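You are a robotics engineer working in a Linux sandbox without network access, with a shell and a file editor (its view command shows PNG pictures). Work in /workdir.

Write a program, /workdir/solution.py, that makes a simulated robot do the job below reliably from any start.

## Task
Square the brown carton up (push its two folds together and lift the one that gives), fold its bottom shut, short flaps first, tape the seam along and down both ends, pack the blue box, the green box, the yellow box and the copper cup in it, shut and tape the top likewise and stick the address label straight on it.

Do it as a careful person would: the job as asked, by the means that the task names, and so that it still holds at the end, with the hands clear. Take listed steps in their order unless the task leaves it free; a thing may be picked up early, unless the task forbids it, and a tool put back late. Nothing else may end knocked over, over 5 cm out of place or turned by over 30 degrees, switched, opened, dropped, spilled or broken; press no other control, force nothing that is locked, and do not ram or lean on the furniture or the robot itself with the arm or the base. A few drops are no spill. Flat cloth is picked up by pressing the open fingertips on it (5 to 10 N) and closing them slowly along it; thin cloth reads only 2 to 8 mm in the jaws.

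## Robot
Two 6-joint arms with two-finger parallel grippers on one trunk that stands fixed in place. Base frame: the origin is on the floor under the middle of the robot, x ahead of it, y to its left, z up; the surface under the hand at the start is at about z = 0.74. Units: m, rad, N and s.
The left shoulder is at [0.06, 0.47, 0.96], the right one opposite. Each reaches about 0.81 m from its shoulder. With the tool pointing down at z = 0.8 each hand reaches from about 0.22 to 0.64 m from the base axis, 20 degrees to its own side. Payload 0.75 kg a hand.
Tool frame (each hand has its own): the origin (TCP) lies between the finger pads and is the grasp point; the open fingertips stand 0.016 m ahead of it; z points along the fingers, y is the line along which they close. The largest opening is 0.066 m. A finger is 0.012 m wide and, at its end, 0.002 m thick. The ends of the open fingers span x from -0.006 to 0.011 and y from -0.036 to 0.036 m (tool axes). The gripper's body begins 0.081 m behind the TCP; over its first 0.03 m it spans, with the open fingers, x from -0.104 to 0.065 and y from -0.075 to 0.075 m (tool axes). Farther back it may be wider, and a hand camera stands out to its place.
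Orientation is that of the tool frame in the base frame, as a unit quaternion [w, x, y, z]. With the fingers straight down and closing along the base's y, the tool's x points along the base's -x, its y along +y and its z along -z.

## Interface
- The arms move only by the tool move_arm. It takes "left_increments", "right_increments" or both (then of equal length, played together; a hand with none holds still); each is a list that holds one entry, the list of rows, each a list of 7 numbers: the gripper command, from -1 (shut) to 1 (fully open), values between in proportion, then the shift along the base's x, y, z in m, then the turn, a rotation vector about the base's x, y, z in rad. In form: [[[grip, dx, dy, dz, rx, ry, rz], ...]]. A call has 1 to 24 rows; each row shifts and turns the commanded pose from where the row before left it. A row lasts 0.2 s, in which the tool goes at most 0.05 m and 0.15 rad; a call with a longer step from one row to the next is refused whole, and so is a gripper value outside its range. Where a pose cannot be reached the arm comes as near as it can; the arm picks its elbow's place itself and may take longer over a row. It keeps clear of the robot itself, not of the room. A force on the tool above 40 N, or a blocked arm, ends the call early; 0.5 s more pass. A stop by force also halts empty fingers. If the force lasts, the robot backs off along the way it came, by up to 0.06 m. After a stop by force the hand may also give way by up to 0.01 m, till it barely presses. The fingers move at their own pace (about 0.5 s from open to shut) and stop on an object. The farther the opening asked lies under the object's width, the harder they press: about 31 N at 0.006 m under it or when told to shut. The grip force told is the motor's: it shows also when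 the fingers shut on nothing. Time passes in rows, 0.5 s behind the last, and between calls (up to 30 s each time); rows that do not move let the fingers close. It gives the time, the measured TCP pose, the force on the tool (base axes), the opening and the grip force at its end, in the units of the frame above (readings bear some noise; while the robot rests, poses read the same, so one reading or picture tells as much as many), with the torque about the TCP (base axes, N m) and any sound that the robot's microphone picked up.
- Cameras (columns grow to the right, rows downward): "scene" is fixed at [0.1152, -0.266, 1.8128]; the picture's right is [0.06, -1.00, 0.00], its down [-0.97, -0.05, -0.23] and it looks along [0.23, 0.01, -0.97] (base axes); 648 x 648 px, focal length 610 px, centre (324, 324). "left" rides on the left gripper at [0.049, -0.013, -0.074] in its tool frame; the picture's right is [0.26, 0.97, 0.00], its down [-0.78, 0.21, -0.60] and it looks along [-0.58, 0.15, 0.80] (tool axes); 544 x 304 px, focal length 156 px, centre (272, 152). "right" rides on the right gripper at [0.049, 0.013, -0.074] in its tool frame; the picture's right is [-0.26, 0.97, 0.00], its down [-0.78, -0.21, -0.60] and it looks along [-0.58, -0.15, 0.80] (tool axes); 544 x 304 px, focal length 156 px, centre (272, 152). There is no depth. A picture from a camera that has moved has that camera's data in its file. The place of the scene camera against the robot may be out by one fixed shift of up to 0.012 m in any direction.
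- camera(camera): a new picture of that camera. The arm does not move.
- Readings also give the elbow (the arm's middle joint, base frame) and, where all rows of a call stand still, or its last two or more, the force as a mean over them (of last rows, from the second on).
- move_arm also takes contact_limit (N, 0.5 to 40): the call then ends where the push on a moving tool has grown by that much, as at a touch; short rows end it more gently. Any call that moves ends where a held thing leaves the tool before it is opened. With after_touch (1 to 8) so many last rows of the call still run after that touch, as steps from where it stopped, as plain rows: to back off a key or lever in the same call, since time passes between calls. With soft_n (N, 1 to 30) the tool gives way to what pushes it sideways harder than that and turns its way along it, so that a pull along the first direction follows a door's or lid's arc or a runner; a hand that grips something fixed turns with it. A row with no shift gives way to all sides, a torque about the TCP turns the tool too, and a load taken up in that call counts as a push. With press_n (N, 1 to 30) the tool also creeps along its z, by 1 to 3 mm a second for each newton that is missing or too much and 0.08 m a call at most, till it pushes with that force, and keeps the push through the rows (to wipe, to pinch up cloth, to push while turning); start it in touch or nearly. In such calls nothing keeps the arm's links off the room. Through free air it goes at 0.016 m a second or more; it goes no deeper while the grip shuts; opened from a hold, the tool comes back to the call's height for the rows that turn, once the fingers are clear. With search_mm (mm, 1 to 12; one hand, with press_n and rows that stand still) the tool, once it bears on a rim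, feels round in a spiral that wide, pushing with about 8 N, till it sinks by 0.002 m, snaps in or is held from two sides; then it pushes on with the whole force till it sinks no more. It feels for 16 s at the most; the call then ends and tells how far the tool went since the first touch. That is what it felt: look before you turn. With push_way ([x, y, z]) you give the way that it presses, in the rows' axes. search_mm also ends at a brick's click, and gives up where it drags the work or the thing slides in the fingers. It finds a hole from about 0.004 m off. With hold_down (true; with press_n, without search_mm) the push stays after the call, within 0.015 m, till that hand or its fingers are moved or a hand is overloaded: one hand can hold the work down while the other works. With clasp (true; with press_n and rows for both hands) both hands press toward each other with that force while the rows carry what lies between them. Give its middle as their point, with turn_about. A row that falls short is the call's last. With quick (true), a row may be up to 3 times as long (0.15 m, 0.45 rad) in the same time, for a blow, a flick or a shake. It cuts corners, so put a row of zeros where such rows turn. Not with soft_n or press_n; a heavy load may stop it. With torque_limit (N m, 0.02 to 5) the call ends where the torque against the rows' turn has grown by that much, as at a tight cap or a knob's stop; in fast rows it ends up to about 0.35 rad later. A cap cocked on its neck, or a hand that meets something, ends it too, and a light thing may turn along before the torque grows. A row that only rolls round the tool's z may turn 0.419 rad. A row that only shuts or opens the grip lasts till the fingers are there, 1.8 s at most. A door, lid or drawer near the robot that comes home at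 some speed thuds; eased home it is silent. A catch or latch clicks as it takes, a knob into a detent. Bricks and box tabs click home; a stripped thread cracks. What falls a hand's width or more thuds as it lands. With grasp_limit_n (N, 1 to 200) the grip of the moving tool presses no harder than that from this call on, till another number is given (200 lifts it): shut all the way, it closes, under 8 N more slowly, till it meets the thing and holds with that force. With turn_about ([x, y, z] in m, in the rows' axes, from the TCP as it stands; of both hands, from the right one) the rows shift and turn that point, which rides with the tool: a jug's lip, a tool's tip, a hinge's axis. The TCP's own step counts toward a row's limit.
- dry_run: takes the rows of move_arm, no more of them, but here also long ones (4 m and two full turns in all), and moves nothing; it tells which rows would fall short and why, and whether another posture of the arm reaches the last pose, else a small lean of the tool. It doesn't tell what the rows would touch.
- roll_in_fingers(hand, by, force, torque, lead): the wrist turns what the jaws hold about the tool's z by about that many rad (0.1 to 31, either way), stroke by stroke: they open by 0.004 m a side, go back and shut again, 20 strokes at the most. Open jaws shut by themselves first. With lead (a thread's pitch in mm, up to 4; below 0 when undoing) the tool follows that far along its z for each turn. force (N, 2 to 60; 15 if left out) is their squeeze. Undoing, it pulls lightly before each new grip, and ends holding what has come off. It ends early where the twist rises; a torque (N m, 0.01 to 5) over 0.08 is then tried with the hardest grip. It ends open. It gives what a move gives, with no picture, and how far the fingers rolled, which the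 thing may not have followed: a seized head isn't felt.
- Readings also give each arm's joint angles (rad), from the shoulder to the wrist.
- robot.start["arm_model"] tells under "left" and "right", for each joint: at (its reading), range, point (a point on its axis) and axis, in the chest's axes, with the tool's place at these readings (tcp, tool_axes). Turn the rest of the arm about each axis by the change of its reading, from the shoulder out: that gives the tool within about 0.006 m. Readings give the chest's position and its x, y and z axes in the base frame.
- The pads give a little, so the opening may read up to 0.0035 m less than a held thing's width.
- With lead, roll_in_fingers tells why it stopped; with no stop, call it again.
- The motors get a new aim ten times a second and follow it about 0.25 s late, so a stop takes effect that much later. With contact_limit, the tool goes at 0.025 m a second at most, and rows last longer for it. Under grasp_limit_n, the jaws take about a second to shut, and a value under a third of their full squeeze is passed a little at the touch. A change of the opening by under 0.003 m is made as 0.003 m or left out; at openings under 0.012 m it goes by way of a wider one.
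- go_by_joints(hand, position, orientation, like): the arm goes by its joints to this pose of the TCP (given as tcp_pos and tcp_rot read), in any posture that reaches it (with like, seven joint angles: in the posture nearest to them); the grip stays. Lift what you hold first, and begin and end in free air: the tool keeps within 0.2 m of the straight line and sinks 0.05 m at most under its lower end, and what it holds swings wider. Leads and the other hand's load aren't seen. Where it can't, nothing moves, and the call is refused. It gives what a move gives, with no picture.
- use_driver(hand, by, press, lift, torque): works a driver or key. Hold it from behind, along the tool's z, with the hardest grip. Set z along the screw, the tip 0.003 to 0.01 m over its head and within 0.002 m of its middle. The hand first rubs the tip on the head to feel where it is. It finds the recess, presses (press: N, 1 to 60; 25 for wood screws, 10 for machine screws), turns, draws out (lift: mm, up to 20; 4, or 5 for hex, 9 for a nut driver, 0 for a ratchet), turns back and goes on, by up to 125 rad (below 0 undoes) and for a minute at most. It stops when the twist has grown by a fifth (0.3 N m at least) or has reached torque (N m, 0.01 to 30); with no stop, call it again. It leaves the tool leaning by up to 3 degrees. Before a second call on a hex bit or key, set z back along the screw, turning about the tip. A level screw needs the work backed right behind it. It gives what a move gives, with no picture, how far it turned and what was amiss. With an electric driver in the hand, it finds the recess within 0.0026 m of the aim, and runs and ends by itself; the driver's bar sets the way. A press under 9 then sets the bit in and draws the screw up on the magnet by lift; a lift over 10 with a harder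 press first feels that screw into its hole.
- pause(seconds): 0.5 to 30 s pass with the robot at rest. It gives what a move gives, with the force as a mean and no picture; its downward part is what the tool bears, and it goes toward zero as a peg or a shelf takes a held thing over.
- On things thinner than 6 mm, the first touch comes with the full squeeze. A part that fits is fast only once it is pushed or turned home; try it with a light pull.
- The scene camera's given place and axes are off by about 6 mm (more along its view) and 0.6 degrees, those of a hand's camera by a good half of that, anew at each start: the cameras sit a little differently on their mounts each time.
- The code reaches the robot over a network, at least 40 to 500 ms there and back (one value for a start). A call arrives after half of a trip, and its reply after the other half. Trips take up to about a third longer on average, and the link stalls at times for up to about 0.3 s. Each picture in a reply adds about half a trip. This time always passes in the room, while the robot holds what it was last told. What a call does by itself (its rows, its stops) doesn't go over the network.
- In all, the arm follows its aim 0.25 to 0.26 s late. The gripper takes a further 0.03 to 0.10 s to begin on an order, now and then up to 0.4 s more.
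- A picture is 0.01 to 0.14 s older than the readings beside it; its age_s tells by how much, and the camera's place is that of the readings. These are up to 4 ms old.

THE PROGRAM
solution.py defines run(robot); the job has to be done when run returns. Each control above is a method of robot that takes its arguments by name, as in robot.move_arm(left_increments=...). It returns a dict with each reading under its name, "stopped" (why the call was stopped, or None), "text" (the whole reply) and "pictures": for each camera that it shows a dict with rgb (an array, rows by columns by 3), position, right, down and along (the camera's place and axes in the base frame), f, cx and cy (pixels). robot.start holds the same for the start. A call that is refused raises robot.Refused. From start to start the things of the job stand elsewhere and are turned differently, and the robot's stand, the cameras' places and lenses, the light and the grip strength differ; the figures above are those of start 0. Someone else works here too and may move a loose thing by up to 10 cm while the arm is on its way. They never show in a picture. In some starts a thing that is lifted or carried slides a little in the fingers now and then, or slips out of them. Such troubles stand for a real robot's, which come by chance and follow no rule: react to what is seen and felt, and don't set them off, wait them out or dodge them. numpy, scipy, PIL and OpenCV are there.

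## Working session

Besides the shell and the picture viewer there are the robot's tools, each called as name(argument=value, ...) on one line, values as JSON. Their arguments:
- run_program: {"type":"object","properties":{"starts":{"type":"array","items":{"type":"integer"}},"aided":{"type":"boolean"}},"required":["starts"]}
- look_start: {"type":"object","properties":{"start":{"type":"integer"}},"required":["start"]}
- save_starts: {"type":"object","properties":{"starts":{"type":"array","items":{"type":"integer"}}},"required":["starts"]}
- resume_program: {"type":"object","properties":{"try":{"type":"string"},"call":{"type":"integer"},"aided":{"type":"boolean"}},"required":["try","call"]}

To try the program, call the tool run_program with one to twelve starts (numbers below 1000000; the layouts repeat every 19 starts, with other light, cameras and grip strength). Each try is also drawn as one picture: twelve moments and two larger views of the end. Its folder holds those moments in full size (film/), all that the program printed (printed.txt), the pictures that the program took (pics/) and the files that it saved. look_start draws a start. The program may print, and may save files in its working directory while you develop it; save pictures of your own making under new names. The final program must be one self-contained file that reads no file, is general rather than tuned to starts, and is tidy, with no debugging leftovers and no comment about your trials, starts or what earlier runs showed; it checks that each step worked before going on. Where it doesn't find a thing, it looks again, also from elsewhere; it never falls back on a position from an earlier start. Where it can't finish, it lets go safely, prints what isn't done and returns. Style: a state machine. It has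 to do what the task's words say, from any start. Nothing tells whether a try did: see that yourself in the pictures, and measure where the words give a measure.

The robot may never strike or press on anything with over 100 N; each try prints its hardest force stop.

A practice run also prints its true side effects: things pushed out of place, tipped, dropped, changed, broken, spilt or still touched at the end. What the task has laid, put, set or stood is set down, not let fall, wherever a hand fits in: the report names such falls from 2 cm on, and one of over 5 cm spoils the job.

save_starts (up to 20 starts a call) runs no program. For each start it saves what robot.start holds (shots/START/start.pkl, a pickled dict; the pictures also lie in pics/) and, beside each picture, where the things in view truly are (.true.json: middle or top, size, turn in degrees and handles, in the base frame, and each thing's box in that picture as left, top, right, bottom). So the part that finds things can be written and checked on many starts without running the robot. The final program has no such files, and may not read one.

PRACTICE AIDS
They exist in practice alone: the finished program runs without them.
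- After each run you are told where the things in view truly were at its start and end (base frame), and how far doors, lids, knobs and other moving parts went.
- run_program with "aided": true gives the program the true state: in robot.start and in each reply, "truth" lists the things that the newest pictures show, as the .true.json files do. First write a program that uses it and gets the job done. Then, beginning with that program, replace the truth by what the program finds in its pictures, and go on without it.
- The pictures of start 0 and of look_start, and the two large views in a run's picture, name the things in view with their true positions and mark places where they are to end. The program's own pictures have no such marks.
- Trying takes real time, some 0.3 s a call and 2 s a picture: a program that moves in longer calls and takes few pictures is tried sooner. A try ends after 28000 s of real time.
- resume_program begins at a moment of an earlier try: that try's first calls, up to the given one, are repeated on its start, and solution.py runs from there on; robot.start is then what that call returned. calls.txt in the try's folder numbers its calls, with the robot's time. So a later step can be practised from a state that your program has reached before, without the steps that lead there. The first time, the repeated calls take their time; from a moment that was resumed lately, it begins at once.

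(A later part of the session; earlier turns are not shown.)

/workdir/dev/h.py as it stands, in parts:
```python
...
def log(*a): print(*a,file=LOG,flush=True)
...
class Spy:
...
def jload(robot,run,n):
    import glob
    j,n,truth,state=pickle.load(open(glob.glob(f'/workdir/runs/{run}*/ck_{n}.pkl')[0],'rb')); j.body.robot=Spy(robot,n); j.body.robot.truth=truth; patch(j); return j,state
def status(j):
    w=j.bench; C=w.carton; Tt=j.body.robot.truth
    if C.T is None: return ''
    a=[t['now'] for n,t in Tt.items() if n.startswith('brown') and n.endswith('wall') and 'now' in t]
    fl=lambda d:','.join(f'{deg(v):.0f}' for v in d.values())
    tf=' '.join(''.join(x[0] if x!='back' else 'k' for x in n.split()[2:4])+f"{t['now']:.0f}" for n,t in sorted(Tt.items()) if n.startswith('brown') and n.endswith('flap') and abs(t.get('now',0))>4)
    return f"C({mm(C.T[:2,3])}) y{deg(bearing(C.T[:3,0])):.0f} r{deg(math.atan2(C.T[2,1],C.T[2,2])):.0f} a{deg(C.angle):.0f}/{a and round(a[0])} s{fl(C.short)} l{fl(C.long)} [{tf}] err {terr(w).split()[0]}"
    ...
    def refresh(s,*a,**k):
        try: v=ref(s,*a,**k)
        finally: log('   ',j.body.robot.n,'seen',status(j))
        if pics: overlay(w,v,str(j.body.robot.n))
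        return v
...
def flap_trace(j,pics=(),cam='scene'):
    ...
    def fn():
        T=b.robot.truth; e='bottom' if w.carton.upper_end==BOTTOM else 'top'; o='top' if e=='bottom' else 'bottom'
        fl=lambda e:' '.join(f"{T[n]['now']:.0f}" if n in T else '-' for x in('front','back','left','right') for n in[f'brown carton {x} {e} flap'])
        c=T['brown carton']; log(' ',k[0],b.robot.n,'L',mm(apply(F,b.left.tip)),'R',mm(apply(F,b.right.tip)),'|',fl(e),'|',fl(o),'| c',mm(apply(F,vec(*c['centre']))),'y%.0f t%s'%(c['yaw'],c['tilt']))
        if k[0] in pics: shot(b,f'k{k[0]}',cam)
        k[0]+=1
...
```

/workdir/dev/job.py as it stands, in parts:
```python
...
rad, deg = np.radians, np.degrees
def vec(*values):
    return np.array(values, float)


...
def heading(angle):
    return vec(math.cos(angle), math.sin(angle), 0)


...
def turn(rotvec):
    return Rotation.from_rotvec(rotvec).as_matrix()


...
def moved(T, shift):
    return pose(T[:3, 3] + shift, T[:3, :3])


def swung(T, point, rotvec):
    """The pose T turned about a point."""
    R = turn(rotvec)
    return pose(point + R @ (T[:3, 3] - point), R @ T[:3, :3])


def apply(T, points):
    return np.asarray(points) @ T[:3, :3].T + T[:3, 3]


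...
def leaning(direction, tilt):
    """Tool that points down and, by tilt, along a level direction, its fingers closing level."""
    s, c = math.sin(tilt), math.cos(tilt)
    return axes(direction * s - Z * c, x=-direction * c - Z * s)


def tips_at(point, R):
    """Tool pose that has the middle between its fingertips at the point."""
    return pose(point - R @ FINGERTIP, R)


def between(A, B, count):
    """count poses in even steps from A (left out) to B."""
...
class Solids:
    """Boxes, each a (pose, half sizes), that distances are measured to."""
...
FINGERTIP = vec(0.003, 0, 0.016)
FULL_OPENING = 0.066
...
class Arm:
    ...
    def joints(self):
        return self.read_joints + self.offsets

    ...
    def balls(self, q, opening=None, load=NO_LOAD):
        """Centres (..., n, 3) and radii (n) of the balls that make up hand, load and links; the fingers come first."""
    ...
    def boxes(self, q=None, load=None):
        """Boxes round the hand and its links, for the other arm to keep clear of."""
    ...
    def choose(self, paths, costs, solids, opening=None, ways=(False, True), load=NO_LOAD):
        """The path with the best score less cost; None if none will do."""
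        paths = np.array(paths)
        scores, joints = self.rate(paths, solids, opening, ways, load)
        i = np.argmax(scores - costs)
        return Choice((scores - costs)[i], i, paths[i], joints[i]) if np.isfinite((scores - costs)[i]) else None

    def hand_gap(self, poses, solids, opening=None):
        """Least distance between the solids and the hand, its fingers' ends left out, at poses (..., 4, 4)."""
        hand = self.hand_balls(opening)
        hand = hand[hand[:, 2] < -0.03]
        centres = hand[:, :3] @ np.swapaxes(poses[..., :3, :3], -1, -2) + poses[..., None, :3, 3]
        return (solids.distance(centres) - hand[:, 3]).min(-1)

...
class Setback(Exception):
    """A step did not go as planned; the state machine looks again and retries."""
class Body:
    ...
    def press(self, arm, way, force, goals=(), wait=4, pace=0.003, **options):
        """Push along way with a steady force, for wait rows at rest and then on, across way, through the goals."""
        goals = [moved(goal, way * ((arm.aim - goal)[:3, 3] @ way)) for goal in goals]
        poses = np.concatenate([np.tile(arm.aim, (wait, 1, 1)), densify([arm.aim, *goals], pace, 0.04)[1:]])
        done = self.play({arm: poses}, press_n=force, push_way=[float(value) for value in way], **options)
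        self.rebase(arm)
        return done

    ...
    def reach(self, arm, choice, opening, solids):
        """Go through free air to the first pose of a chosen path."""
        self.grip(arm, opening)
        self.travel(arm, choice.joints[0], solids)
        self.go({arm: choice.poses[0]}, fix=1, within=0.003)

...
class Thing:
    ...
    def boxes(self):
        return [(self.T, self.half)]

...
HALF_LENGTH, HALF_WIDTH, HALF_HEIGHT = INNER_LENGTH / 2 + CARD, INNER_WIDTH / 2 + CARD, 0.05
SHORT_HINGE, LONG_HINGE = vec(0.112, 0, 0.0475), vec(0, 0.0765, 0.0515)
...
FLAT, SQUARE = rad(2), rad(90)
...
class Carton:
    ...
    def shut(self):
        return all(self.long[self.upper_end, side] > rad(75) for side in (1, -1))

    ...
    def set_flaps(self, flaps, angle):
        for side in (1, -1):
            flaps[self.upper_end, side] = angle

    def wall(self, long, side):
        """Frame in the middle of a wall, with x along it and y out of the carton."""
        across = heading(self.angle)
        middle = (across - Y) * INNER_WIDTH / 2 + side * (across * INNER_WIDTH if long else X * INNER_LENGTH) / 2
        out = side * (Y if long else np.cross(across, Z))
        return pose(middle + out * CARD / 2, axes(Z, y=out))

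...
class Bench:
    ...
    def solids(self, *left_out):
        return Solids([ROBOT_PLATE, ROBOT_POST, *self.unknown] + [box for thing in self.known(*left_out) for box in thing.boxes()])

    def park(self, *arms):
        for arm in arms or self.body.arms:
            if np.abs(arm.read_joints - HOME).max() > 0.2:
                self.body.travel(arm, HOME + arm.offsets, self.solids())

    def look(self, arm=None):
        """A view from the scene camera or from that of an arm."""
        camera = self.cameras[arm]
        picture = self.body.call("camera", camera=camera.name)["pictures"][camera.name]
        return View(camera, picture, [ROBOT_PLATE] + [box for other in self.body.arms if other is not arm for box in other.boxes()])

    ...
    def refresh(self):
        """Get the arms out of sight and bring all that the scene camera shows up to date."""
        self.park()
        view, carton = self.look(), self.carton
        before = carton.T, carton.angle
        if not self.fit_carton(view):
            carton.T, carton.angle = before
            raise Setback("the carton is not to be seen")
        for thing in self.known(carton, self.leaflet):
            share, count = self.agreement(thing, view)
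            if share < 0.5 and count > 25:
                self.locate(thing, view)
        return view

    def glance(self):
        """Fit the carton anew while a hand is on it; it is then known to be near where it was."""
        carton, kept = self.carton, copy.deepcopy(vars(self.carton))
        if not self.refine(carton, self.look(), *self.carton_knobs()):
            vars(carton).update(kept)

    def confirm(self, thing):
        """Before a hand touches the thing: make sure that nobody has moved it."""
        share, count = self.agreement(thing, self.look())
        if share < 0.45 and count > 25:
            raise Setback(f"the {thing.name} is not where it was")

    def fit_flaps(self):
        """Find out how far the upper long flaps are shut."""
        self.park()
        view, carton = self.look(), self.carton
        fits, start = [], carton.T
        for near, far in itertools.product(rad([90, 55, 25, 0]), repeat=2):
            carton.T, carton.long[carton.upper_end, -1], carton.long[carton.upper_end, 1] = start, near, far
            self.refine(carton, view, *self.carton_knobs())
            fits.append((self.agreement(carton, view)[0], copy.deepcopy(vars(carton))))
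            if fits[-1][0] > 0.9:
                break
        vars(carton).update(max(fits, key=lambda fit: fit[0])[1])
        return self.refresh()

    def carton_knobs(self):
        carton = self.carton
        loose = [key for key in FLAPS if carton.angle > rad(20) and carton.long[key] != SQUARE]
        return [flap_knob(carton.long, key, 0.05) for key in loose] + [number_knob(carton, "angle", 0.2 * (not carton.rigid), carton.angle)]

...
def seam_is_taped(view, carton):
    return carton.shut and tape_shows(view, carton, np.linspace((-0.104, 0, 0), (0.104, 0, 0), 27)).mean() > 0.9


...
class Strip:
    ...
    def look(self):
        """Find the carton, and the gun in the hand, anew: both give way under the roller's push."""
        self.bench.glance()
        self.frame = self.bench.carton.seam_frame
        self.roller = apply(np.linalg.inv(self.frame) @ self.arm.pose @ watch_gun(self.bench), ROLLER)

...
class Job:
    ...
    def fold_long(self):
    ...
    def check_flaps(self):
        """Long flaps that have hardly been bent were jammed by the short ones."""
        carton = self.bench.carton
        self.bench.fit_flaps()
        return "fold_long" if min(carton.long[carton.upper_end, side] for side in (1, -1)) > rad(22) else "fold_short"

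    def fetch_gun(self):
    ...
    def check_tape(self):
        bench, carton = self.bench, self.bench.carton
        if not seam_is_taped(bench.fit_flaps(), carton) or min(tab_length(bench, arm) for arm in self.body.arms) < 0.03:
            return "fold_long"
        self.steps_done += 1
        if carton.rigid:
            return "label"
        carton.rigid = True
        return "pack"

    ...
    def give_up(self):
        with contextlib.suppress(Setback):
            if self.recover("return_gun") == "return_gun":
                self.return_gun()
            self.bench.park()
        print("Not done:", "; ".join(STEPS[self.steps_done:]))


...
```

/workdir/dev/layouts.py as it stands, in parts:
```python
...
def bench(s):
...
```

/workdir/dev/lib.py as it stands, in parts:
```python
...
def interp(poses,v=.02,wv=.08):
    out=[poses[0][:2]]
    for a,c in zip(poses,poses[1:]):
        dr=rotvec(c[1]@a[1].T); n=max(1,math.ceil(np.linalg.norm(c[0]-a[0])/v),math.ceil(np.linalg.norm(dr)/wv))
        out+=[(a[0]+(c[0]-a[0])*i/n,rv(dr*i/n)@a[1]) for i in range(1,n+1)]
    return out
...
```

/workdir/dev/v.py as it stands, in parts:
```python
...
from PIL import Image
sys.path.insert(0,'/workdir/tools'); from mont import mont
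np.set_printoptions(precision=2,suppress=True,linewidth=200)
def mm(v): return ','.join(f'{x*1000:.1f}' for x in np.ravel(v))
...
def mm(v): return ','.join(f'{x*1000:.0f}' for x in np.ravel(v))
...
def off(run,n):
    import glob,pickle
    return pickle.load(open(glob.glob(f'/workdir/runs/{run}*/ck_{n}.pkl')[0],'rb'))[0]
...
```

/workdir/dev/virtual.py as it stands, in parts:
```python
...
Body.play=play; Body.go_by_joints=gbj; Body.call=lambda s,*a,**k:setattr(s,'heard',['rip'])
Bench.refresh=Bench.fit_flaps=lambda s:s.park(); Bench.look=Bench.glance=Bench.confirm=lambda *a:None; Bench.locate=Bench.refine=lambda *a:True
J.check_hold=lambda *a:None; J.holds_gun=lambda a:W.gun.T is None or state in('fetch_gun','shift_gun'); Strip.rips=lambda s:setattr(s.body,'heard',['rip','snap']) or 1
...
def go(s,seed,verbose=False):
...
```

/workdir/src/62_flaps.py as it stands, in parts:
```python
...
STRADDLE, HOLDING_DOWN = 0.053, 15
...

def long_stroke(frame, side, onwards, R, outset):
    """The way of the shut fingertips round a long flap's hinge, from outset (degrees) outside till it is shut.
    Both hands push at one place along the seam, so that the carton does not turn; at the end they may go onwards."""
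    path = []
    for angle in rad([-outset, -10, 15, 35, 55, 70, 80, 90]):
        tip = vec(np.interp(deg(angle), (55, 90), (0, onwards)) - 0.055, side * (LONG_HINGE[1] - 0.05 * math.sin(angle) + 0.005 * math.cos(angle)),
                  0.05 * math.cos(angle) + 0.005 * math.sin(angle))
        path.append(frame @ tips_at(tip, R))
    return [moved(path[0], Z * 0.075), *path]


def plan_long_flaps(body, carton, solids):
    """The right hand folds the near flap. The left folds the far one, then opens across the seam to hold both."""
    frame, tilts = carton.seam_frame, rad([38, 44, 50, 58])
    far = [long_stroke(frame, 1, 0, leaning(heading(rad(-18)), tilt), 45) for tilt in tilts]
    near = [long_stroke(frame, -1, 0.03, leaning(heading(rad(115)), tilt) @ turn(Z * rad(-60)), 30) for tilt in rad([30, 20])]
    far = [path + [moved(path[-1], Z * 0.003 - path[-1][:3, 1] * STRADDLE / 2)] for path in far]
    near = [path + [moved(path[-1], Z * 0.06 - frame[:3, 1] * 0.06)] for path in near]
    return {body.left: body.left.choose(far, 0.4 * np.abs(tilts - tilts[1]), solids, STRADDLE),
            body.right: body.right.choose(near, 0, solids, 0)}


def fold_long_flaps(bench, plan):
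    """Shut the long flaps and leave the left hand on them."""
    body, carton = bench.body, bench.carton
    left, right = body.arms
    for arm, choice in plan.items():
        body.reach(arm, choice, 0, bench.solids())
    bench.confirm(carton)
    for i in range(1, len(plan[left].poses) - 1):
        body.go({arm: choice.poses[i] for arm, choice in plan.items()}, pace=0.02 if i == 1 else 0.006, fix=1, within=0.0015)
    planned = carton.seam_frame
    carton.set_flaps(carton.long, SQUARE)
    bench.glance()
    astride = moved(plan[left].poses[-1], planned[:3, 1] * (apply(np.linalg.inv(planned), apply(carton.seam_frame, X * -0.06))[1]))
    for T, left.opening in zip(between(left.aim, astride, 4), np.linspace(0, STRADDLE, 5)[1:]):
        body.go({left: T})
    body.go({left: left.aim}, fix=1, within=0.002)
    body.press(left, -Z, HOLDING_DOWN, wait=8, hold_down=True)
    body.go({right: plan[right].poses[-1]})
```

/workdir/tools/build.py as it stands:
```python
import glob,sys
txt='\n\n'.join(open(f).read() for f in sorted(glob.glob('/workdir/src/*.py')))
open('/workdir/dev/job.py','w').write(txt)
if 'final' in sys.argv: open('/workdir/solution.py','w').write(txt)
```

```bash
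cd /workdir; cat > /tmp/e.py <<'EOF'
import sys; sys.path.insert(0,'/workdir/tools'); from sub import *
s=open('/workdir/src/62_flaps.py').read()
s=s[:s.index('def long_stroke')]+'''def long_stroke(frame, side, onwards, R, outset):
    """The way of the shut fingertips round a long flap's hinge, from outset (degrees) outside till it is shut.
    Both hands push at one place along the seam, so that the carton does not turn; at the end they may go onwards."""
    path = []
    for angle in rad([-outset, -10, 15, 35, 55, 70, 80, 90]):
        across = LONG_HINGE[1] - 0.05 * math.sin(angle) + 0.005 * math.cos(angle)
        along = np.interp(deg(angle), (55, 90), (0, onwards)) - 0.055
        path.append(frame @ tips_at(vec(along, side * across, 0.05 * math.cos(angle) + (0.003 + 0.001 * side) * math.sin(angle)), R))
    return [moved(path[0], Z * 0.075), *path]


def plan_long_flaps(body, carton, solids):
    """The left hand folds the far flap while the right stops the carton at the near flap's foot.
    The right folds the near flap, and the left opens across the seam to hold both."""
    frame, tilts, far, near = carton.seam_frame, rad([38, 44, 50, 58]), [], []
    for tilt in tilts:
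        path = long_stroke(frame, 1, 0, leaning(heading(rad(-18)), tilt), 45)
        far.append(path + [moved(path[-1], Z * 0.012 - path[-1][:3, 1] * STRADDLE / 2)])
    for tilt in rad([30, 20]):
        R = leaning(heading(rad(115)), tilt) @ turn(Z * rad(-60))
        path = long_stroke(frame, -1, 0.03, R, 30)
        stop = frame @ tips_at(vec(-0.055, -HALF_WIDTH - 0.004, 0.012), R)
        near.append(path[:2] + [stop] + path[2:] + [moved(path[-1], Z * 0.06 - frame[:3, 1] * 0.06)])
    return {body.left: body.left.choose(far, 0.4 * np.abs(tilts - tilts[1]), solids, STRADDLE),
            body.right: body.right.choose(near, 0, solids, 0)}


def fold_long_flaps(bench, plan):
    """Shut the long flaps and leave the left hand on them."""
    body, carton, planned = bench.body, bench.carton, bench.carton.seam_frame
    left, right = body.arms
    far, near = plan[left].poses, plan[right].poses

    def following(T):
        """The pose shifted as far across the seam as the carton has gone since the plan was made."""
        return moved(T, planned[:3, 1] * apply(np.linalg.inv(planned), apply(carton.seam_frame, X * -0.055))[1])

    for arm, choice in plan.items():
        body.reach(arm, choice, 0, bench.solids())
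    bench.confirm(carton)
    body.go({left: far[1], right: near[1]}, fix=1, within=0.0015)
    body.go({left: far[2], right: near[2]}, pace=0.006, fix=2, within=0.0015)
    for T in far[3:-1]:
        body.go({left: T}, pace=0.006, fix=1, within=0.0015)
    for T in near[3:-1]:
        body.go({right: T}, pace=0.006, fix=1, within=0.0015)
    carton.set_flaps(carton.long, SQUARE)
    bench.glance()
    body.go({left: moved(left.aim, Z * 0.012), right: following(near[-2])}, pace=0.006, fix=2)
    for T, left.opening in zip(between(left.aim, following(far[-1]), 4), np.linspace(0, STRADDLE, 5)[1:]):
        body.go({left: T})
    body.go({left: moved(left.aim, Z * -0.01)}, pace=0.004, fix=1, within=0.002)
    body.press(left, -Z, HOLDING_DOWN, wait=8, hold_down=True)
    body.go({right: [near[-1], moved(near[-1], Z * 0.05)]})
    carton.set_flaps(carton.long, rad(30))
    bench.park(right)
    bench.fit_flaps()
    if not carton.shut:
        raise Setback("a long flap has sprung up")
'''
open('/workdir/src/62_flaps.py','w').write(s)
sub('50','''        self.park()
        view, carton = self.look(), self.carton
        fits, start''','''        view, carton = self.look(), self.carton
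        fits, start''','''        return self.refresh()

    def carton_knobs''','''
    def carton_knobs''')
sub('90','''        carton = self.bench.carton
        self.bench.fit_flaps()
''','''        carton = self.bench.carton
        self.bench.park()
        self.bench.fit_flaps()
''','''        if not seam_is_taped(bench.fit_flaps(), carton) or''','''        bench.park()
        bench.fit_flaps()
        if not seam_is_taped(bench.refresh(), carton) or''')
EOF
python3 /tmp/e.py && python3 tools/build.py; sed -i 's/^Bench.refresh=Bench.fit_flaps=lambda s:s.park();/Bench.refresh=lambda s:s.park(); Bench.fit_flaps=lambda s:s.carton.set_flaps(s.carton.long,SQUARE);/' dev/virtual.py
cat > solution.py <<'EOF'
import sys; sys.path.insert(0,'/workdir/dev')
from h import *
def run(robot):
    r,n=('107_start19',355) if robot.start['clock']>500 else ('107_start24',317)
    j,s=jload(robot,r,n); un,fn=flap_trace(j)
    try: j.fold_long()
    except Setback as e: log(e)
    fn(); log(status(j))
EOF
```

```text
(no output)
```

resume_program(try="107_start19", call=355, aided=true)

```text
start 19: the program ran to its end; ended at 596 s after 61 calls; force stops 0; side effects: spares carton front bottom is still touched; spares carton back bottom is still touched; picture: runs/111_start19/film.png
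truly, at the start (base frame, m): brown carton middle [0.371, -0.263, 0.742], turned -81.0 degrees; blue box middle [0.393, 0.156, 0.756], turned 113.0 degrees; brown carton inside top [0.327, -0.271, 0.818], turned -81.0 degrees; green box middle [0.287, -0.033, 0.754], turned 15.0 degrees; yellow box middle [0.393, -0.022, 0.752], turned 109.0 degrees; copper cup middle [0.239, 0.062, 0.761], turned 165.0 degrees; address label middle [0.525, 0.078, 0.815], turned -94.0 degrees; label feeder middle [0.551, 0.076, 0.777], turned -94.0 degrees; brown carton left wall middle [0.365, -0.229, 0.748], turned to 2.0 degrees (shut 90.0, open 0.0); brown carton left bottom flap middle [0.281, -0.243, 0.748], turned to 0.0 degrees (shut 90.0, open 0.0); brown carton front bottom flap middle [0.283, -0.278, 0.742], turned to 0.0 degrees (shut 90.0, open 0.0); brown carton back wall middle [0.395, -0.411, 0.751], turned to 178.0 degrees (shut 90.0, open 0.0); brown carton back bottom flap middle [0.308, -0.426, 0.751], turned to 0.0 degrees (shut 90.0, open 0.0); brown carton left top flap middle [0.449, -0.215, 0.748], turned to 0.0 degrees (shut 90.0, open 0.0); brown carton front top flap middle [0.458, -0.249, 0.742], turned to 0.0 degrees (shut 90.0, open 0.0); brown carton back top flap middle [0.483, -0.396, 0.751], turned to 0.0 degrees (shut 90.0, open 0.0)
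truly, at the end (base frame, m): brown carton middle [0.343, -0.245, 0.866], turned -38.0 degrees; blue box middle [0.393, 0.156, 0.756], turned 113.0 degrees; brown carton inside top [0.391, -0.185, 0.911], turned -38.0 degrees; green box middle [0.27, 0.204, 0.754], turned 120.0 degrees; yellow box middle [0.343, 0.274, 0.752], turned 0.0 degrees; copper cup middle [0.239, 0.062, 0.761], turned 165.0 degrees; address label middle [0.525, 0.078, 0.815], turned -94.0 degrees; brown carton left bottom flap middle [0.331, -0.135, 0.913], turned to 89.7 degrees (shut 90.0, open 0.0); brown carton front bottom flap middle [0.337, -0.251, 0.954], turned to -13.0 degrees (shut 90.0, open 0.0); brown carton left wall middle [0.301, -0.113, 0.866], turned to 92.4 degrees (shut 90.0, open 0.0); brown carton back bottom flap middle [0.416, -0.142, 0.944], turned to 45.5 degrees (shut 90.0, open 0.0); brown carton right bottom flap middle [0.445, -0.23, 0.915], turned to 88.7 degrees (shut 90.0, open 0.0); brown carton back wall middle [0.433, -0.12, 0.867], turned to 87.6 degrees (shut 90.0, open 0.0); brown carton left top flap middle [0.301, -0.113, 0.781], turned to -0.0 degrees (shut 90.0, open 0.0); brown carton front top flap middle [0.347, -0.241, 0.778], turned to 7.8 degrees (shut 90.0, open 0.0); brown carton right wall middle [0.476, -0.252, 0.867], turned to 92.4 degrees (shut 90.0, open 0.0)
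truly, parts that move: brown carton left wall turns from 90 (shut) to 0 (open) degrees: 2 at the start, 2 to 92.4 on the way, 92.4 at the end; brown carton left bottom flap turns from 90 (shut) to 0 (open) degrees: 0 at the start, 0 to 99.3 on the way, 89.7 at the end; brown carton front bottom flap turns from 90 (shut) to 0 (open) degrees: 0 at the start, -13 to 14.9 on the way, -13 at the end; brown carton back wall turns from 90 (shut) to 0 (open) degrees: 178 at the start, 87.6 to 178 on the way, 87.6 at the end; brown carton back bottom flap turns from 90 (shut) to 0 (open) degrees: 0 at the start, -1 to 90.3 on the way, 45.5 at the end; brown carton left top flap turns from 90 (shut) to 0 (open) degrees: 0 at the start, 0 to 0 on the way, -0 at the end; brown carton front top flap turns from 90 (shut) to 0 (open) degrees: 0 at the start, -1.2 to 7.8 on the way, 7.8 at the end; brown carton back top flap turns from 90 (shut) to 0 (open) degrees: 0 at the start, 0 to 12.8 on the way, 0.7 at the end
```

```bash
cd /workdir; for d in $(ls -d runs/*|tail -1); do tail -n+4 $d/log.txt; done
```

```text
  3 376 L -52,89,48 R -52,-83,12 | -1 -0 90 88 | -0 1 -0 -0 | c 5,-77,-52 y-42 t90
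  4 378 L -51,71,49 R -52,-83,11 | 1 10 90 88 | -0 1 -0 -0 | c 5,-78,-52 y-41 t90
  5 380 L -49,59,45 R -52,-84,10 | 3 20 90 88 | 2 1 -0 -0 | c 6,-80,-52 y-42 t90
  6 382 L -52,33,34 R -53,-85,10 | 3 55 90 88 | 2 1 -0 -0 | c 5,-81,-52 y-42 t90
  7 384 L -54,21,24 R -53,-85,10 | 3 71 89 89 | 2 1 -0 -0 | c 5,-81,-52 y-42 t90
  8 386 L -55,19,12 R -53,-85,9 | 2 84 89 89 | 1 1 -0 -0 | c 5,-81,-52 y-42 t90
  9 388 L -54,18,6 R -53,-85,9 | 2 90 90 90 | 1 1 -0 -0 | c 5,-81,-52 y-42 t90
  10 390 L -54,18,6 R -52,-90,49 | 2 90 90 90 | 1 1 -0 -0 | c 5,-81,-52 y-42 t90
  11 392 L -52,23,6 R -52,-69,50 | 11 90 90 90 | 1 5 -0 -0 | c 7,-75,-52 y-42 t90
  12 394 L -48,32,5 R -53,-52,43 | 15 90 90 90 | 1 12 -0 -0 | c 7,-60,-52 y-42 t91
  13 395 L -47,36,5 R -53,-39,31 | 13 90 90 90 | 1 13 -0 -0 | c 7,-46,-52 y-43 t91
  14 397 L -53,25,-3 R -39,-30,19 | 1 74 96 89 | -1 13 -0 -0 | c 3,-30,-51 y-47 t90
  15 399 L -54,25,-4 R -29,-28,10 | 1 73 98 89 | -1 13 -0 -0 | c 6,-25,-51 y-46 t90
  16 401 L -54,25,-5 R -21,-25,3 | 1 53 99 89 | -1 13 -0 -0 | c 7,-22,-52 y-45 t90
  17 405 L -51,25,12 R -23,-29,0 | 1 53 90 89 | -1 2 -0 -0 | c 7,-22,-52 y-45 t90
  18 406 L -54,20,13 R -23,-29,0 | 1 53 90 89 | -1 2 -0 -0 | c 7,-22,-52 y-45 t90
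  19 407 L -56,15,17 R -23,-29,0 | 1 53 90 89 | -0 1 -0 -0 | c 7,-24,-52 y-45 t90
  20 408 L -56,11,21 R -24,-29,-0 | -3 50 90 89 | -0 1 -0 -0 | c 6,-25,-51 y-42 t90
  21 409 L -55,14,22 R -23,-29,-0 | -9 45 90 89 | -0 1 -0 -0 | c 7,-19,-50 y-42 t90
  22 411 L -57,2,17 R -22,-30,-1 | -7 40 90 89 | 2 1 -0 -0 | c 4,-10,-51 y-31 t88
  23 413 L -59,-8,9 R -23,-88,102 | -13 45 90 89 | 8 1 -0 -0 | c 4,-29,-51 y-38 t90
a long flap has sprung up
  24 416 L -59,-9,9 R 104,-365,180 | -13 46 90 89 | 8 1 -0 -0 | c 5,-30,-52 y-38 t90
C(364,-216) y-38 r0 a92/92 s90,90,0,0 l-7,20,-0,1 [kb46 fb-13 ft8 lb90 rb89] err cart(-27,-31;-0)
```

```bash
cd /workdir; cat > /tmp/e.py <<'EOF'
import sys; sys.path.insert(0,'/workdir/tools'); from sub import *
sub('62','''def plan_long_flaps(body, carton, solids):
    """The left hand folds the far flap while the right stops the carton at the near flap's foot.
    The right folds the near flap, and the left opens across the seam to hold both."""''','''def hooked(frame, R, across, roll):
    """The open hand with one fingertip on the shut far flap; when it is rolled, the other is down beside the wall."""
    way = R[:, 1] * np.sign(R[1, 1])
    inner = vec(-0.05, across, 0.004) - way * FULL_OPENING
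    return frame @ swung(tips_at(inner + way * FULL_OPENING / 2, R), inner, np.cross(Z, way) * -rad(roll))


def plan_long_flaps(body, carton, solids):
    """The left hand folds the far flap while the right stops the carton at the near flap's foot. The right folds
    the near flap while the left stops the carton at the far wall. Then the left goes astride the seam to hold both."""''',
'''        path = long_stroke(frame, 1, 0, leaning(heading(rad(-18)), tilt), 45)
        far.append(path + [moved(path[-1], Z * 0.012 - path[-1][:3, 1] * STRADDLE / 2)])
''','''        R = leaning(heading(rad(-18)), tilt)
        hook = [hooked(frame, R, *place) for place in ((0.093, 0), (0.093, 16), (0.083, 16), (0.093, 0))]
        far.append(long_stroke(frame, 1, 0, R, 45) + hook + [frame @ tips_at(vec(-0.063, 0, 0.016), R)])
''','''    for T in far[3:-1]:
        body.go({left: T}, pace=0.006, fix=1, within=0.0015)
    for T in near[3:-1]:
        body.go({right: T}, pace=0.006, fix=1, within=0.0015)
    carton.set_flaps(carton.long, SQUARE)
    bench.glance()
    body.go({left: moved(left.aim, Z * 0.012), right: following(near[-2])}, pace=0.006, fix=2)
    for T, left.opening in zip(between(left.aim, following(far[-1]), 4), np.linspace(0, STRADDLE, 5)[1:]):
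        body.go({left: T})
''','''    for T in far[3:-5]:
        body.go({left: T}, pace=0.006, fix=1, within=0.0015)
    for T, left.opening in zip(between(left.aim, far[-5], 4), np.linspace(0, FULL_OPENING, 5)[1:]):
        body.go({left: T})
    for T in far[-5:-2]:
        body.go({left: T}, pace=0.006, spin=0.05, fix=2, within=0.0015)
    for T in near[3:-1]:
        body.go({left: left.aim, right: T}, pace=0.006, fix=1, within=0.0015)
    body.go({left: [far[-4], moved(far[-2], Z * 0.012)]}, pace=0.006, spin=0.05, fix=2, within=0.0015)
    carton.set_flaps(carton.long, SQUARE)
    bench.glance()
    left.opening = STRADDLE
    body.go({left: following(far[-1]), right: following(near[-2])}, pace=0.006, fix=2, within=0.0015)
''')
EOF
python3 /tmp/e.py && python3 tools/build.py
```

```text
(no output)
```

resume_program(try="107_start19", call=355, aided=true)

```text
start 19: the program ran to its end; ended at 609 s after 71 calls; force stops 0; side effects: spares carton front bottom is still touched; spares carton back bottom is still touched; picture: runs/112_start19/film.png
truly, at the start (base frame, m): brown carton middle [0.371, -0.263, 0.742], turned -81.0 degrees; blue box middle [0.393, 0.156, 0.756], turned 113.0 degrees; brown carton inside top [0.327, -0.271, 0.818], turned -81.0 degrees; green box middle [0.287, -0.033, 0.754], turned 15.0 degrees; yellow box middle [0.393, -0.022, 0.752], turned 109.0 degrees; copper cup middle [0.239, 0.062, 0.761], turned 165.0 degrees; address label middle [0.525, 0.078, 0.815], turned -94.0 degrees; label feeder middle [0.551, 0.076, 0.777], turned -94.0 degrees; brown carton left wall middle [0.365, -0.229, 0.748], turned to 2.0 degrees (shut 90.0, open 0.0); brown carton left bottom flap middle [0.281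, -0.243, 0.748], turned to 0.0 degrees (shut 90.0, open 0.0); brown carton front bottom flap middle [0.283, -0.278, 0.742], turned to 0.0 degrees (shut 90.0, open 0.0); brown carton back wall middle [0.395, -0.411, 0.751], turned to 178.0 degrees (shut 90.0, open 0.0); brown carton back bottom flap middle [0.308, -0.426, 0.751], turned to 0.0 degrees (shut 90.0, open 0.0); brown carton left top flap middle [0.449, -0.215, 0.748], turned to 0.0 degrees (shut 90.0, open 0.0); brown carton front top flap middle [0.458, -0.249, 0.742], turned to 0.0 degrees (shut 90.0, open 0.0); brown carton back top flap middle [0.483, -0.396, 0.751], turned to 0.0 degrees (shut 90.0, open 0.0)
truly, at the end (base frame, m): brown carton middle [0.365, -0.235, 0.866], turned -25.0 degrees; blue box middle [0.393, 0.156, 0.756], turned 113.0 degrees; brown carton inside top [0.398, -0.166, 0.911], turned -25.0 degrees; green box middle [0.27, 0.204, 0.754], turned 120.0 degrees; yellow box middle [0.343, 0.274, 0.752], turned 0.0 degrees; copper cup middle [0.239, 0.062, 0.761], turned 165.0 degrees; address label middle [0.525, 0.078, 0.815], turned -94.0 degrees; brown carton left bottom flap middle [0.334, -0.137, 0.913], turned to 89.8 degrees (shut 90.0, open 0.0); brown carton front bottom flap middle [0.363, -0.24, 0.955], turned to -8.1 degrees (shut 90.0, open 0.0); brown carton left wall middle [0.3, -0.119, 0.866], turned to 87.4 degrees (shut 90.0, open 0.0); brown carton back bottom flap middle [0.422, -0.13, 0.934], turned to 64.5 degrees (shut 90.0, open 0.0); brown carton right bottom flap middle [0.468, -0.197, 0.914], turned to 89.0 degrees (shut 90.0, open 0.0); brown carton back wall middle [0.437, -0.099, 0.866], turned to 92.6 degrees (shut 90.0, open 0.0); brown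 carton left top flap middle [0.301, -0.119, 0.781], turned to 0.5 degrees (shut 90.0, open 0.0); brown carton front top flap middle [0.366, -0.234, 0.778], turned to 1.9 degrees (shut 90.0, open 0.0); brown carton right wall middle [0.502, -0.215, 0.866], turned to 87.4 degrees (shut 90.0, open 0.0)
truly, parts that move: brown carton left wall turns from 90 (shut) to 0 (open) degrees: 2 at the start, 2 to 89.4 on the way, 87.4 at the end; brown carton left bottom flap turns from 90 (shut) to 0 (open) degrees: 0 at the start, 0 to 107.6 on the way, 89.8 at the end; brown carton front bottom flap turns from 90 (shut) to 0 (open) degrees: 0 at the start, -8.1 to 4.8 on the way, -8.1 at the end; brown carton back wall turns from 90 (shut) to 0 (open) degrees: 178 at the start, 90.6 to 178 on the way, 92.6 at the end; brown carton back bottom flap turns from 90 (shut) to 0 (open) degrees: 0 at the start, -1 to 90.3 on the way, 64.5 at the end; brown carton left top flap turns from 90 (shut) to 0 (open) degrees: 0 at the start, 0 to 0.5 on the way, 0.5 at the end; brown carton front top flap turns from 90 (shut) to 0 (open) degrees: 0 at the start, -1 to 2.4 on the way, 1.9 at the end; brown carton back top flap turns from 90 (shut) to 0 (open) degrees: 0 at the start, 0 to 15.2 on the way, 3.2 at the end
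```

```bash
cd /workdir; for d in $(ls -d runs/*|tail -1); do tail -n+10 $d/log.txt; done
```

```text
  9 388 L -54,20,6 R -54,-85,9 | 2 90 90 90 | 2 1 -0 -0 | c 5,-81,-52 y-42 t90
  10 389 L -54,25,6 R -54,-85,9 | 1 90 90 90 | -1 6 -0 -0 | c 6,-73,-51 y-42 t90
  11 390 L -55,34,4 R -54,-85,9 | 1 90 90 90 | -1 13 -0 -0 | c 7,-59,-50 y-43 t91
  12 391 L -56,43,5 R -53,-85,9 | 1 90 92 90 | -1 15 -0 -0 | c 8,-46,-42 y-43 t95
  13 392 L -57,53,5 R -54,-85,9 | 1 90 103 90 | -1 14 0 -0 | c 7,-34,-32 y-43 t100
  14 394 L -57,61,5 R -54,-85,9 | 1 90 108 90 | -1 13 0 -0 | c 6,-26,-26 y-43 t103
  15 397 L -59,58,12 R -54,-85,9 | 1 53 90 89 | -0 3 0 -0 | c -9,-70,-52 y-47 t90
  16 398 L -57,50,12 R -54,-84,9 | 1 53 90 89 | -0 3 0 -0 | c -9,-70,-52 y-47 t90
  17 400 L -57,49,12 R -52,-90,50 | 1 53 90 89 | -0 3 0 -0 | c -9,-70,-52 y-47 t90
  18 402 L -57,49,12 R -52,-68,51 | 1 53 90 89 | -0 3 0 -0 | c -9,-68,-52 y-47 t90
  19 404 L -56,50,12 R -53,-53,42 | 4 53 90 89 | -0 4 0 -0 | c -11,-56,-51 y-49 t90
  20 406 L -55,53,12 R -52,-39,30 | 5 63 90 89 | -0 7 0 -0 | c -8,-41,-51 y-48 t90
  21 408 L -58,50,11 R -38,-31,19 | 4 71 92 89 | -1 8 0 -0 | c 6,-29,-52 y-42 t90
  22 410 L -58,50,11 R -30,-27,12 | 3 73 92 89 | -1 8 0 -0 | c 13,-21,-51 y-39 t90
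  23 412 L -60,48,11 R -22,-26,1 | 2 74 93 89 | 1 8 0 -0 | c 17,-18,-52 y-38 t90
  24 415 L -59,61,15 R -22,-27,-0 | 2 78 93 89 | 1 8 0 -0 | c 17,-19,-52 y-38 t90
  25 419 L -58,-1,21 R -21,-29,-1 | -5 57 90 89 | 1 3 0 -0 | c 15,-9,-52 y-26 t89
  26 421 L -59,-3,12 R -21,-29,-1 | -8 64 90 89 | 1 4 0 -0 | c 14,-7,-52 y-26 t90
  27 423 L -58,-4,12 R -23,-86,107 | -8 64 90 89 | 2 3 0 -0 | c 14,-8,-52 y-25 t90
a long flap has sprung up
  28 426 L -58,-4,12 R 103,-365,180 | -8 64 90 89 | 2 3 0 -0 | c 14,-8,-52 y-25 t90
C(366,-222) y-27 r0 a89/87 s90,90,0,0 l1,90,-0,1 [kb64 fb-8 lb90 rb89] err cart(-34,-55;-2)
```

```bash
cd /workdir; cat > /tmp/e.py <<'EOF'
import sys; sys.path.insert(0,'/workdir/tools'); from sub import *
s=open('/workdir/src/62_flaps.py').read()
s=s[:s.index('def long_stroke')]+'''def far_tip_at(frame, point, R, opening):
    """The tool pose that has the open fingertip on the far side of the seam's frame at a point."""
    return frame @ tips_at(point - R[:, 1] * np.sign(R[1, 1]) * opening / 2, R)


def long_stroke(side, along, angles):
    """The way of a fingertip round a long flap's hinge; towards the end it goes from one place along the seam to another."""
    return [vec(np.interp(deg(angle), (55, 90), along), side * (LONG_HINGE[1] - 0.05 * math.sin(angle) + 0.005 * math.cos(angle)),
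                0.05 * math.cos(angle) + 0.003 * math.sin(angle)) for angle in rad(angles)]


def plan_long_flaps(body, carton, solids):
    """A flap is too stiff to be folded unless the other hand stops the carton. The left hand takes the far flap between
    its fingers; the right folds the near flap with one finger, so that the other ends beside the wall; then the left
    folds the far flap and ends astride the seam."""
    frame, tilts = carton.seam_frame, rad([38, 44, 50, 58])
    far = [vec(-0.055, HALF_WIDTH + 0.022, height) for height in (0.115, 0.026)] + [vec(-0.055, HALF_WIDTH + 0.002, 0.024)]
    far += long_stroke(1, (-0.055, -0.055), [15, 35, 55, 70, 80, 90])
    near = long_stroke(-1, (-0.055, -0.025), [-30, -10, 15, 35, 55, 70, 80, 90])
    near = [near[0] + Z * 0.075, *near, near[-1] + vec(0, -0.06, 0.06), near[-1] + vec(0, -0.06, 0.11)]
    far = [[far_tip_at(frame, tip, leaning(heading(rad(-18)), tilt), STRADDLE) for tip in far] for tilt in tilts]
    near = [[far_tip_at(frame, tip, leaning(heading(rad(115)), tilt) @ turn(Z * rad(-60)), FULL_OPENING) for tip in near] for tilt in rad([30, 20])]
    return {body.left: body.left.choose(far, 0.4 * np.abs(tilts - tilts[1]), solids, STRADDLE),
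            body.right: body.right.choose(near, 0, solids, FULL_OPENING)}


def fold_long_flaps(bench, plan):
    """Shut the long flaps and leave the left hand on them."""
    body, carton = bench.body, bench.carton
    left, right = body.arms
    far, near = plan[left].poses, plan[right].poses
    body.reach(left, plan[left], STRADDLE, bench.solids())
    body.reach(right, plan[right], FULL_OPENING, bench.solids())
    bench.confirm(carton)
    for goals in zip(far[1:3], near[1:3]):
        body.go(dict(zip(body.arms, goals)), pace=0.012, fix=2, within=0.0015)
    for goals in [(far[2], T) for T in near[3:-2]] + [(T, near[-3]) for T in far[3:]]:
        body.go(dict(zip(body.arms, goals)), pace=0.006, fix=2, within=0.002)
    body.press(left, -Z, HOLDING_DOWN, wait=8, hold_down=True)
    body.go({right: list(near[-2:])})
    carton.set_flaps(carton.long, rad(30))
    bench.park(right)
    bench.fit_flaps()
    if not carton.shut:
        raise Setback("a long flap has sprung up")
'''
open('/workdir/src/62_flaps.py','w').write(s)
EOF
python3 /tmp/e.py && python3 tools/build.py; cat > /tmp/t.py <<'EOF'
from v import *
j=off('107_start19',355); w=j.bench; c=w.carton; L,R=w.body.arms; P=plan_long_flaps(w.body,c,w.solids(c)); F=np.linalg.inv(c.seam_frame)
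print([p.score for p in P.values()],P[L].index)
for a,o in((L,STRADDLE),(R,.066)): print([mm(apply(F@P[a].poses[-1 if a is L else -3],FINGERTIP+Y*s*o/2)) for s in(1,-1)])
print('hand-flap',mm(L.hand_gap(P[L].poses[:4],Solids(c.boxes()),STRADDLE)))
L.opening=STRADDLE; R.opening=.066
def gap(a,b): (A,ra),(B,rb)=L.balls(a),R.balls(b); return (np.linalg.norm(A[:,None]-B,axis=2)-ra[:,None]-rb).min()
print(mm([gap(P[L].joints[2],q) for q in P[R].joints]),'|',mm([gap(q,P[R].joints[-3]) for q in P[L].joints]),'|',mm([gap(P[L].joints[-1],q) for q in P[R].joints[-2:]]))
EOF
tools/py /tmp/t.py
```

```text
[np.float64(0.9798951655498308), np.float64(1.0)] 1
['-55,27,3', '-71,-24,3']
['-34,-85,-26', '-25,-26,3']
hand-flap 70,22,14,10
129,124,108,88,73,62,59,62,66,117,125 | 96,82,66,57,45,39,39,39,39 | 80,83
```

resume_program(try="107_start19", call=355, aided=true)

```text
start 19: the program ran to its end; ended at 596 s after 65 calls; force stops 0; side effects: spares carton back bottom is still touched; spares carton front bottom is still touched; picture: runs/113_start19/film.png
truly, at the start (base frame, m): brown carton middle [0.371, -0.263, 0.742], turned -81.0 degrees; blue box middle [0.393, 0.156, 0.756], turned 113.0 degrees; brown carton inside top [0.327, -0.271, 0.818], turned -81.0 degrees; green box middle [0.287, -0.033, 0.754], turned 15.0 degrees; yellow box middle [0.393, -0.022, 0.752], turned 109.0 degrees; copper cup middle [0.239, 0.062, 0.761], turned 165.0 degrees; address label middle [0.525, 0.078, 0.815], turned -94.0 degrees; label feeder middle [0.551, 0.076, 0.777], turned -94.0 degrees; brown carton left wall middle [0.365, -0.229, 0.748], turned to 2.0 degrees (shut 90.0, open 0.0); brown carton left bottom flap middle [0.281, -0.243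, 0.748], turned to 0.0 degrees (shut 90.0, open 0.0); brown carton front bottom flap middle [0.283, -0.278, 0.742], turned to 0.0 degrees (shut 90.0, open 0.0); brown carton back wall middle [0.395, -0.411, 0.751], turned to 178.0 degrees (shut 90.0, open 0.0); brown carton back bottom flap middle [0.308, -0.426, 0.751], turned to 0.0 degrees (shut 90.0, open 0.0); brown carton left top flap middle [0.449, -0.215, 0.748], turned to 0.0 degrees (shut 90.0, open 0.0); brown carton front top flap middle [0.458, -0.249, 0.742], turned to 0.0 degrees (shut 90.0, open 0.0); brown carton back top flap middle [0.483, -0.396, 0.751], turned to 0.0 degrees (shut 90.0, open 0.0)
truly, at the end (base frame, m): brown carton middle [0.34, -0.301, 0.866], turned -35.0 degrees; blue box middle [0.393, 0.156, 0.756], turned 113.0 degrees; brown carton inside top [0.384, -0.238, 0.911], turned -35.0 degrees; green box middle [0.27, 0.204, 0.754], turned 120.0 degrees; yellow box middle [0.343, 0.274, 0.752], turned 0.0 degrees; copper cup middle [0.239, 0.062, 0.761], turned 165.0 degrees; address label middle [0.525, 0.078, 0.815], turned -94.0 degrees; brown carton left bottom flap middle [0.321, -0.192, 0.913], turned to 90.0 degrees (shut 90.0, open 0.0); brown carton left wall middle [0.289, -0.172, 0.866], turned to 92.4 degrees (shut 90.0, open 0.0); brown carton back bottom flap middle [0.4, -0.202, 0.917], turned to 90.3 degrees (shut 90.0, open 0.0); brown carton front bottom flap middle [0.362, -0.269, 0.917], turned to 90.3 degrees (shut 90.0, open 0.0); brown carton back wall middle [0.422, -0.171, 0.866], turned to 87.6 degrees (shut 90.0, open 0.0); brown carton left top flap middle [0.289, -0.172, 0.781], turned to -0.0 degrees (shut 90.0, open 0.0); brown carton right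 bottom flap middle [0.44, -0.279, 0.913], turned to 90.0 degrees (shut 90.0, open 0.0); brown carton front top flap middle [0.341, -0.3, 0.778], turned to 2.0 degrees (shut 90.0, open 0.0); brown carton right wall middle [0.473, -0.3, 0.866], turned to 92.4 degrees (shut 90.0, open 0.0)
truly, parts that move: brown carton left wall turns from 90 (shut) to 0 (open) degrees: 2 at the start, 2 to 92.4 on the way, 92.4 at the end; brown carton left bottom flap turns from 90 (shut) to 0 (open) degrees: 0 at the start, 0 to 90 on the way, 90 at the end; brown carton front bottom flap turns from 90 (shut) to 0 (open) degrees: 0 at the start, -1.3 to 90.3 on the way, 90.3 at the end; brown carton back wall turns from 90 (shut) to 0 (open) degrees: 178 at the start, 87.6 to 178 on the way, 87.6 at the end; brown carton back bottom flap turns from 90 (shut) to 0 (open) degrees: 0 at the start, -1 to 90.3 on the way, 90.3 at the end; brown carton left top flap turns from 90 (shut) to 0 (open) degrees: 0 at the start, 0 to 0 on the way, -0 at the end; brown carton front top flap turns from 90 (shut) to 0 (open) degrees: 0 at the start, 0 to 4.1 on the way, 2 at the end; brown carton back top flap turns from 90 (shut) to 0 (open) degrees: 0 at the start, 0 to 2 on the way, 1.3 at the end
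```

```bash
cd /workdir; for d in $(ls -d runs/*|tail -1); do tail -n+3 $d/log.txt; done
```

```text
  2 376 L -61,74,23 R -57,-135,25 | -1 -1 90 88 | -0 1 -0 -0 | c 5,-77,-52 y-42 t90
  3 379 L -60,56,24 R -56,-119,35 | -1 -1 90 88 | -0 1 -0 -0 | c 5,-77,-52 y-42 t90
  4 382 L -58,58,23 R -57,-99,34 | 8 3 90 88 | -0 1 -0 -0 | c 5,-72,-51 y-43 t90
  5 385 L -59,58,19 R -57,-81,29 | 27 7 90 88 | 0 2 -0 -0 | c 5,-71,-51 y-42 t90
  6 388 L -63,54,22 R -56,-67,18 | 52 7 90 88 | 0 1 -0 -0 | c 6,-73,-52 y-42 t89
  7 391 L -61,48,26 R -44,-61,5 | 71 5 89 89 | 0 1 -0 -0 | c 19,-75,-52 y-39 t88
  8 394 L -61,51,22 R -35,-57,-2 | 77 2 89 89 | 1 1 -0 -0 | c 30,-74,-52 y-37 t90
  9 397 L -61,54,21 R -26,-56,-12 | 87 2 89 90 | 2 1 -0 -0 | c 40,-74,-52 y-35 t90
  10 400 L -59,43,54 R -25,-58,-13 | 89 5 90 90 | 3 1 -0 -0 | c 40,-75,-52 y-35 t90
  11 403 L -59,26,48 R -27,-59,-14 | 90 20 90 90 | 4 1 -0 -0 | c 40,-76,-51 y-35 t90
  12 406 L -61,8,29 R -29,-56,-11 | 88 58 90 90 | 2 1 -0 -0 | c 37,-73,-50 y-35 t90
  13 409 L -62,2,17 R -27,-55,-11 | 86 75 90 90 | 1 1 -0 -0 | c 39,-72,-51 y-35 t90
  14 412 L -61,-1,10 R -26,-55,-10 | 86 85 90 90 | 1 1 -0 -0 | c 40,-72,-52 y-35 t90
  15 415 L -60,-2,6 R -26,-55,-10 | 90 90 90 90 | 1 1 -0 -0 | c 39,-71,-51 y-35 t90
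  16 417 L -60,-3,5 R -26,-113,92 | 90 90 90 90 | 2 1 -0 -0 | c 40,-74,-52 y-35 t90
  17 420 L -60,-3,5 R 104,-365,180 | 90 90 90 90 | 2 1 -0 -0 | c 40,-74,-52 y-35 t90
C(381,-236) y-35 r0 a93/92 s90,90,0,0 l90,90,-0,2 [kb90 fb90 lb90 rb90] err cart(-3,2;0)
```

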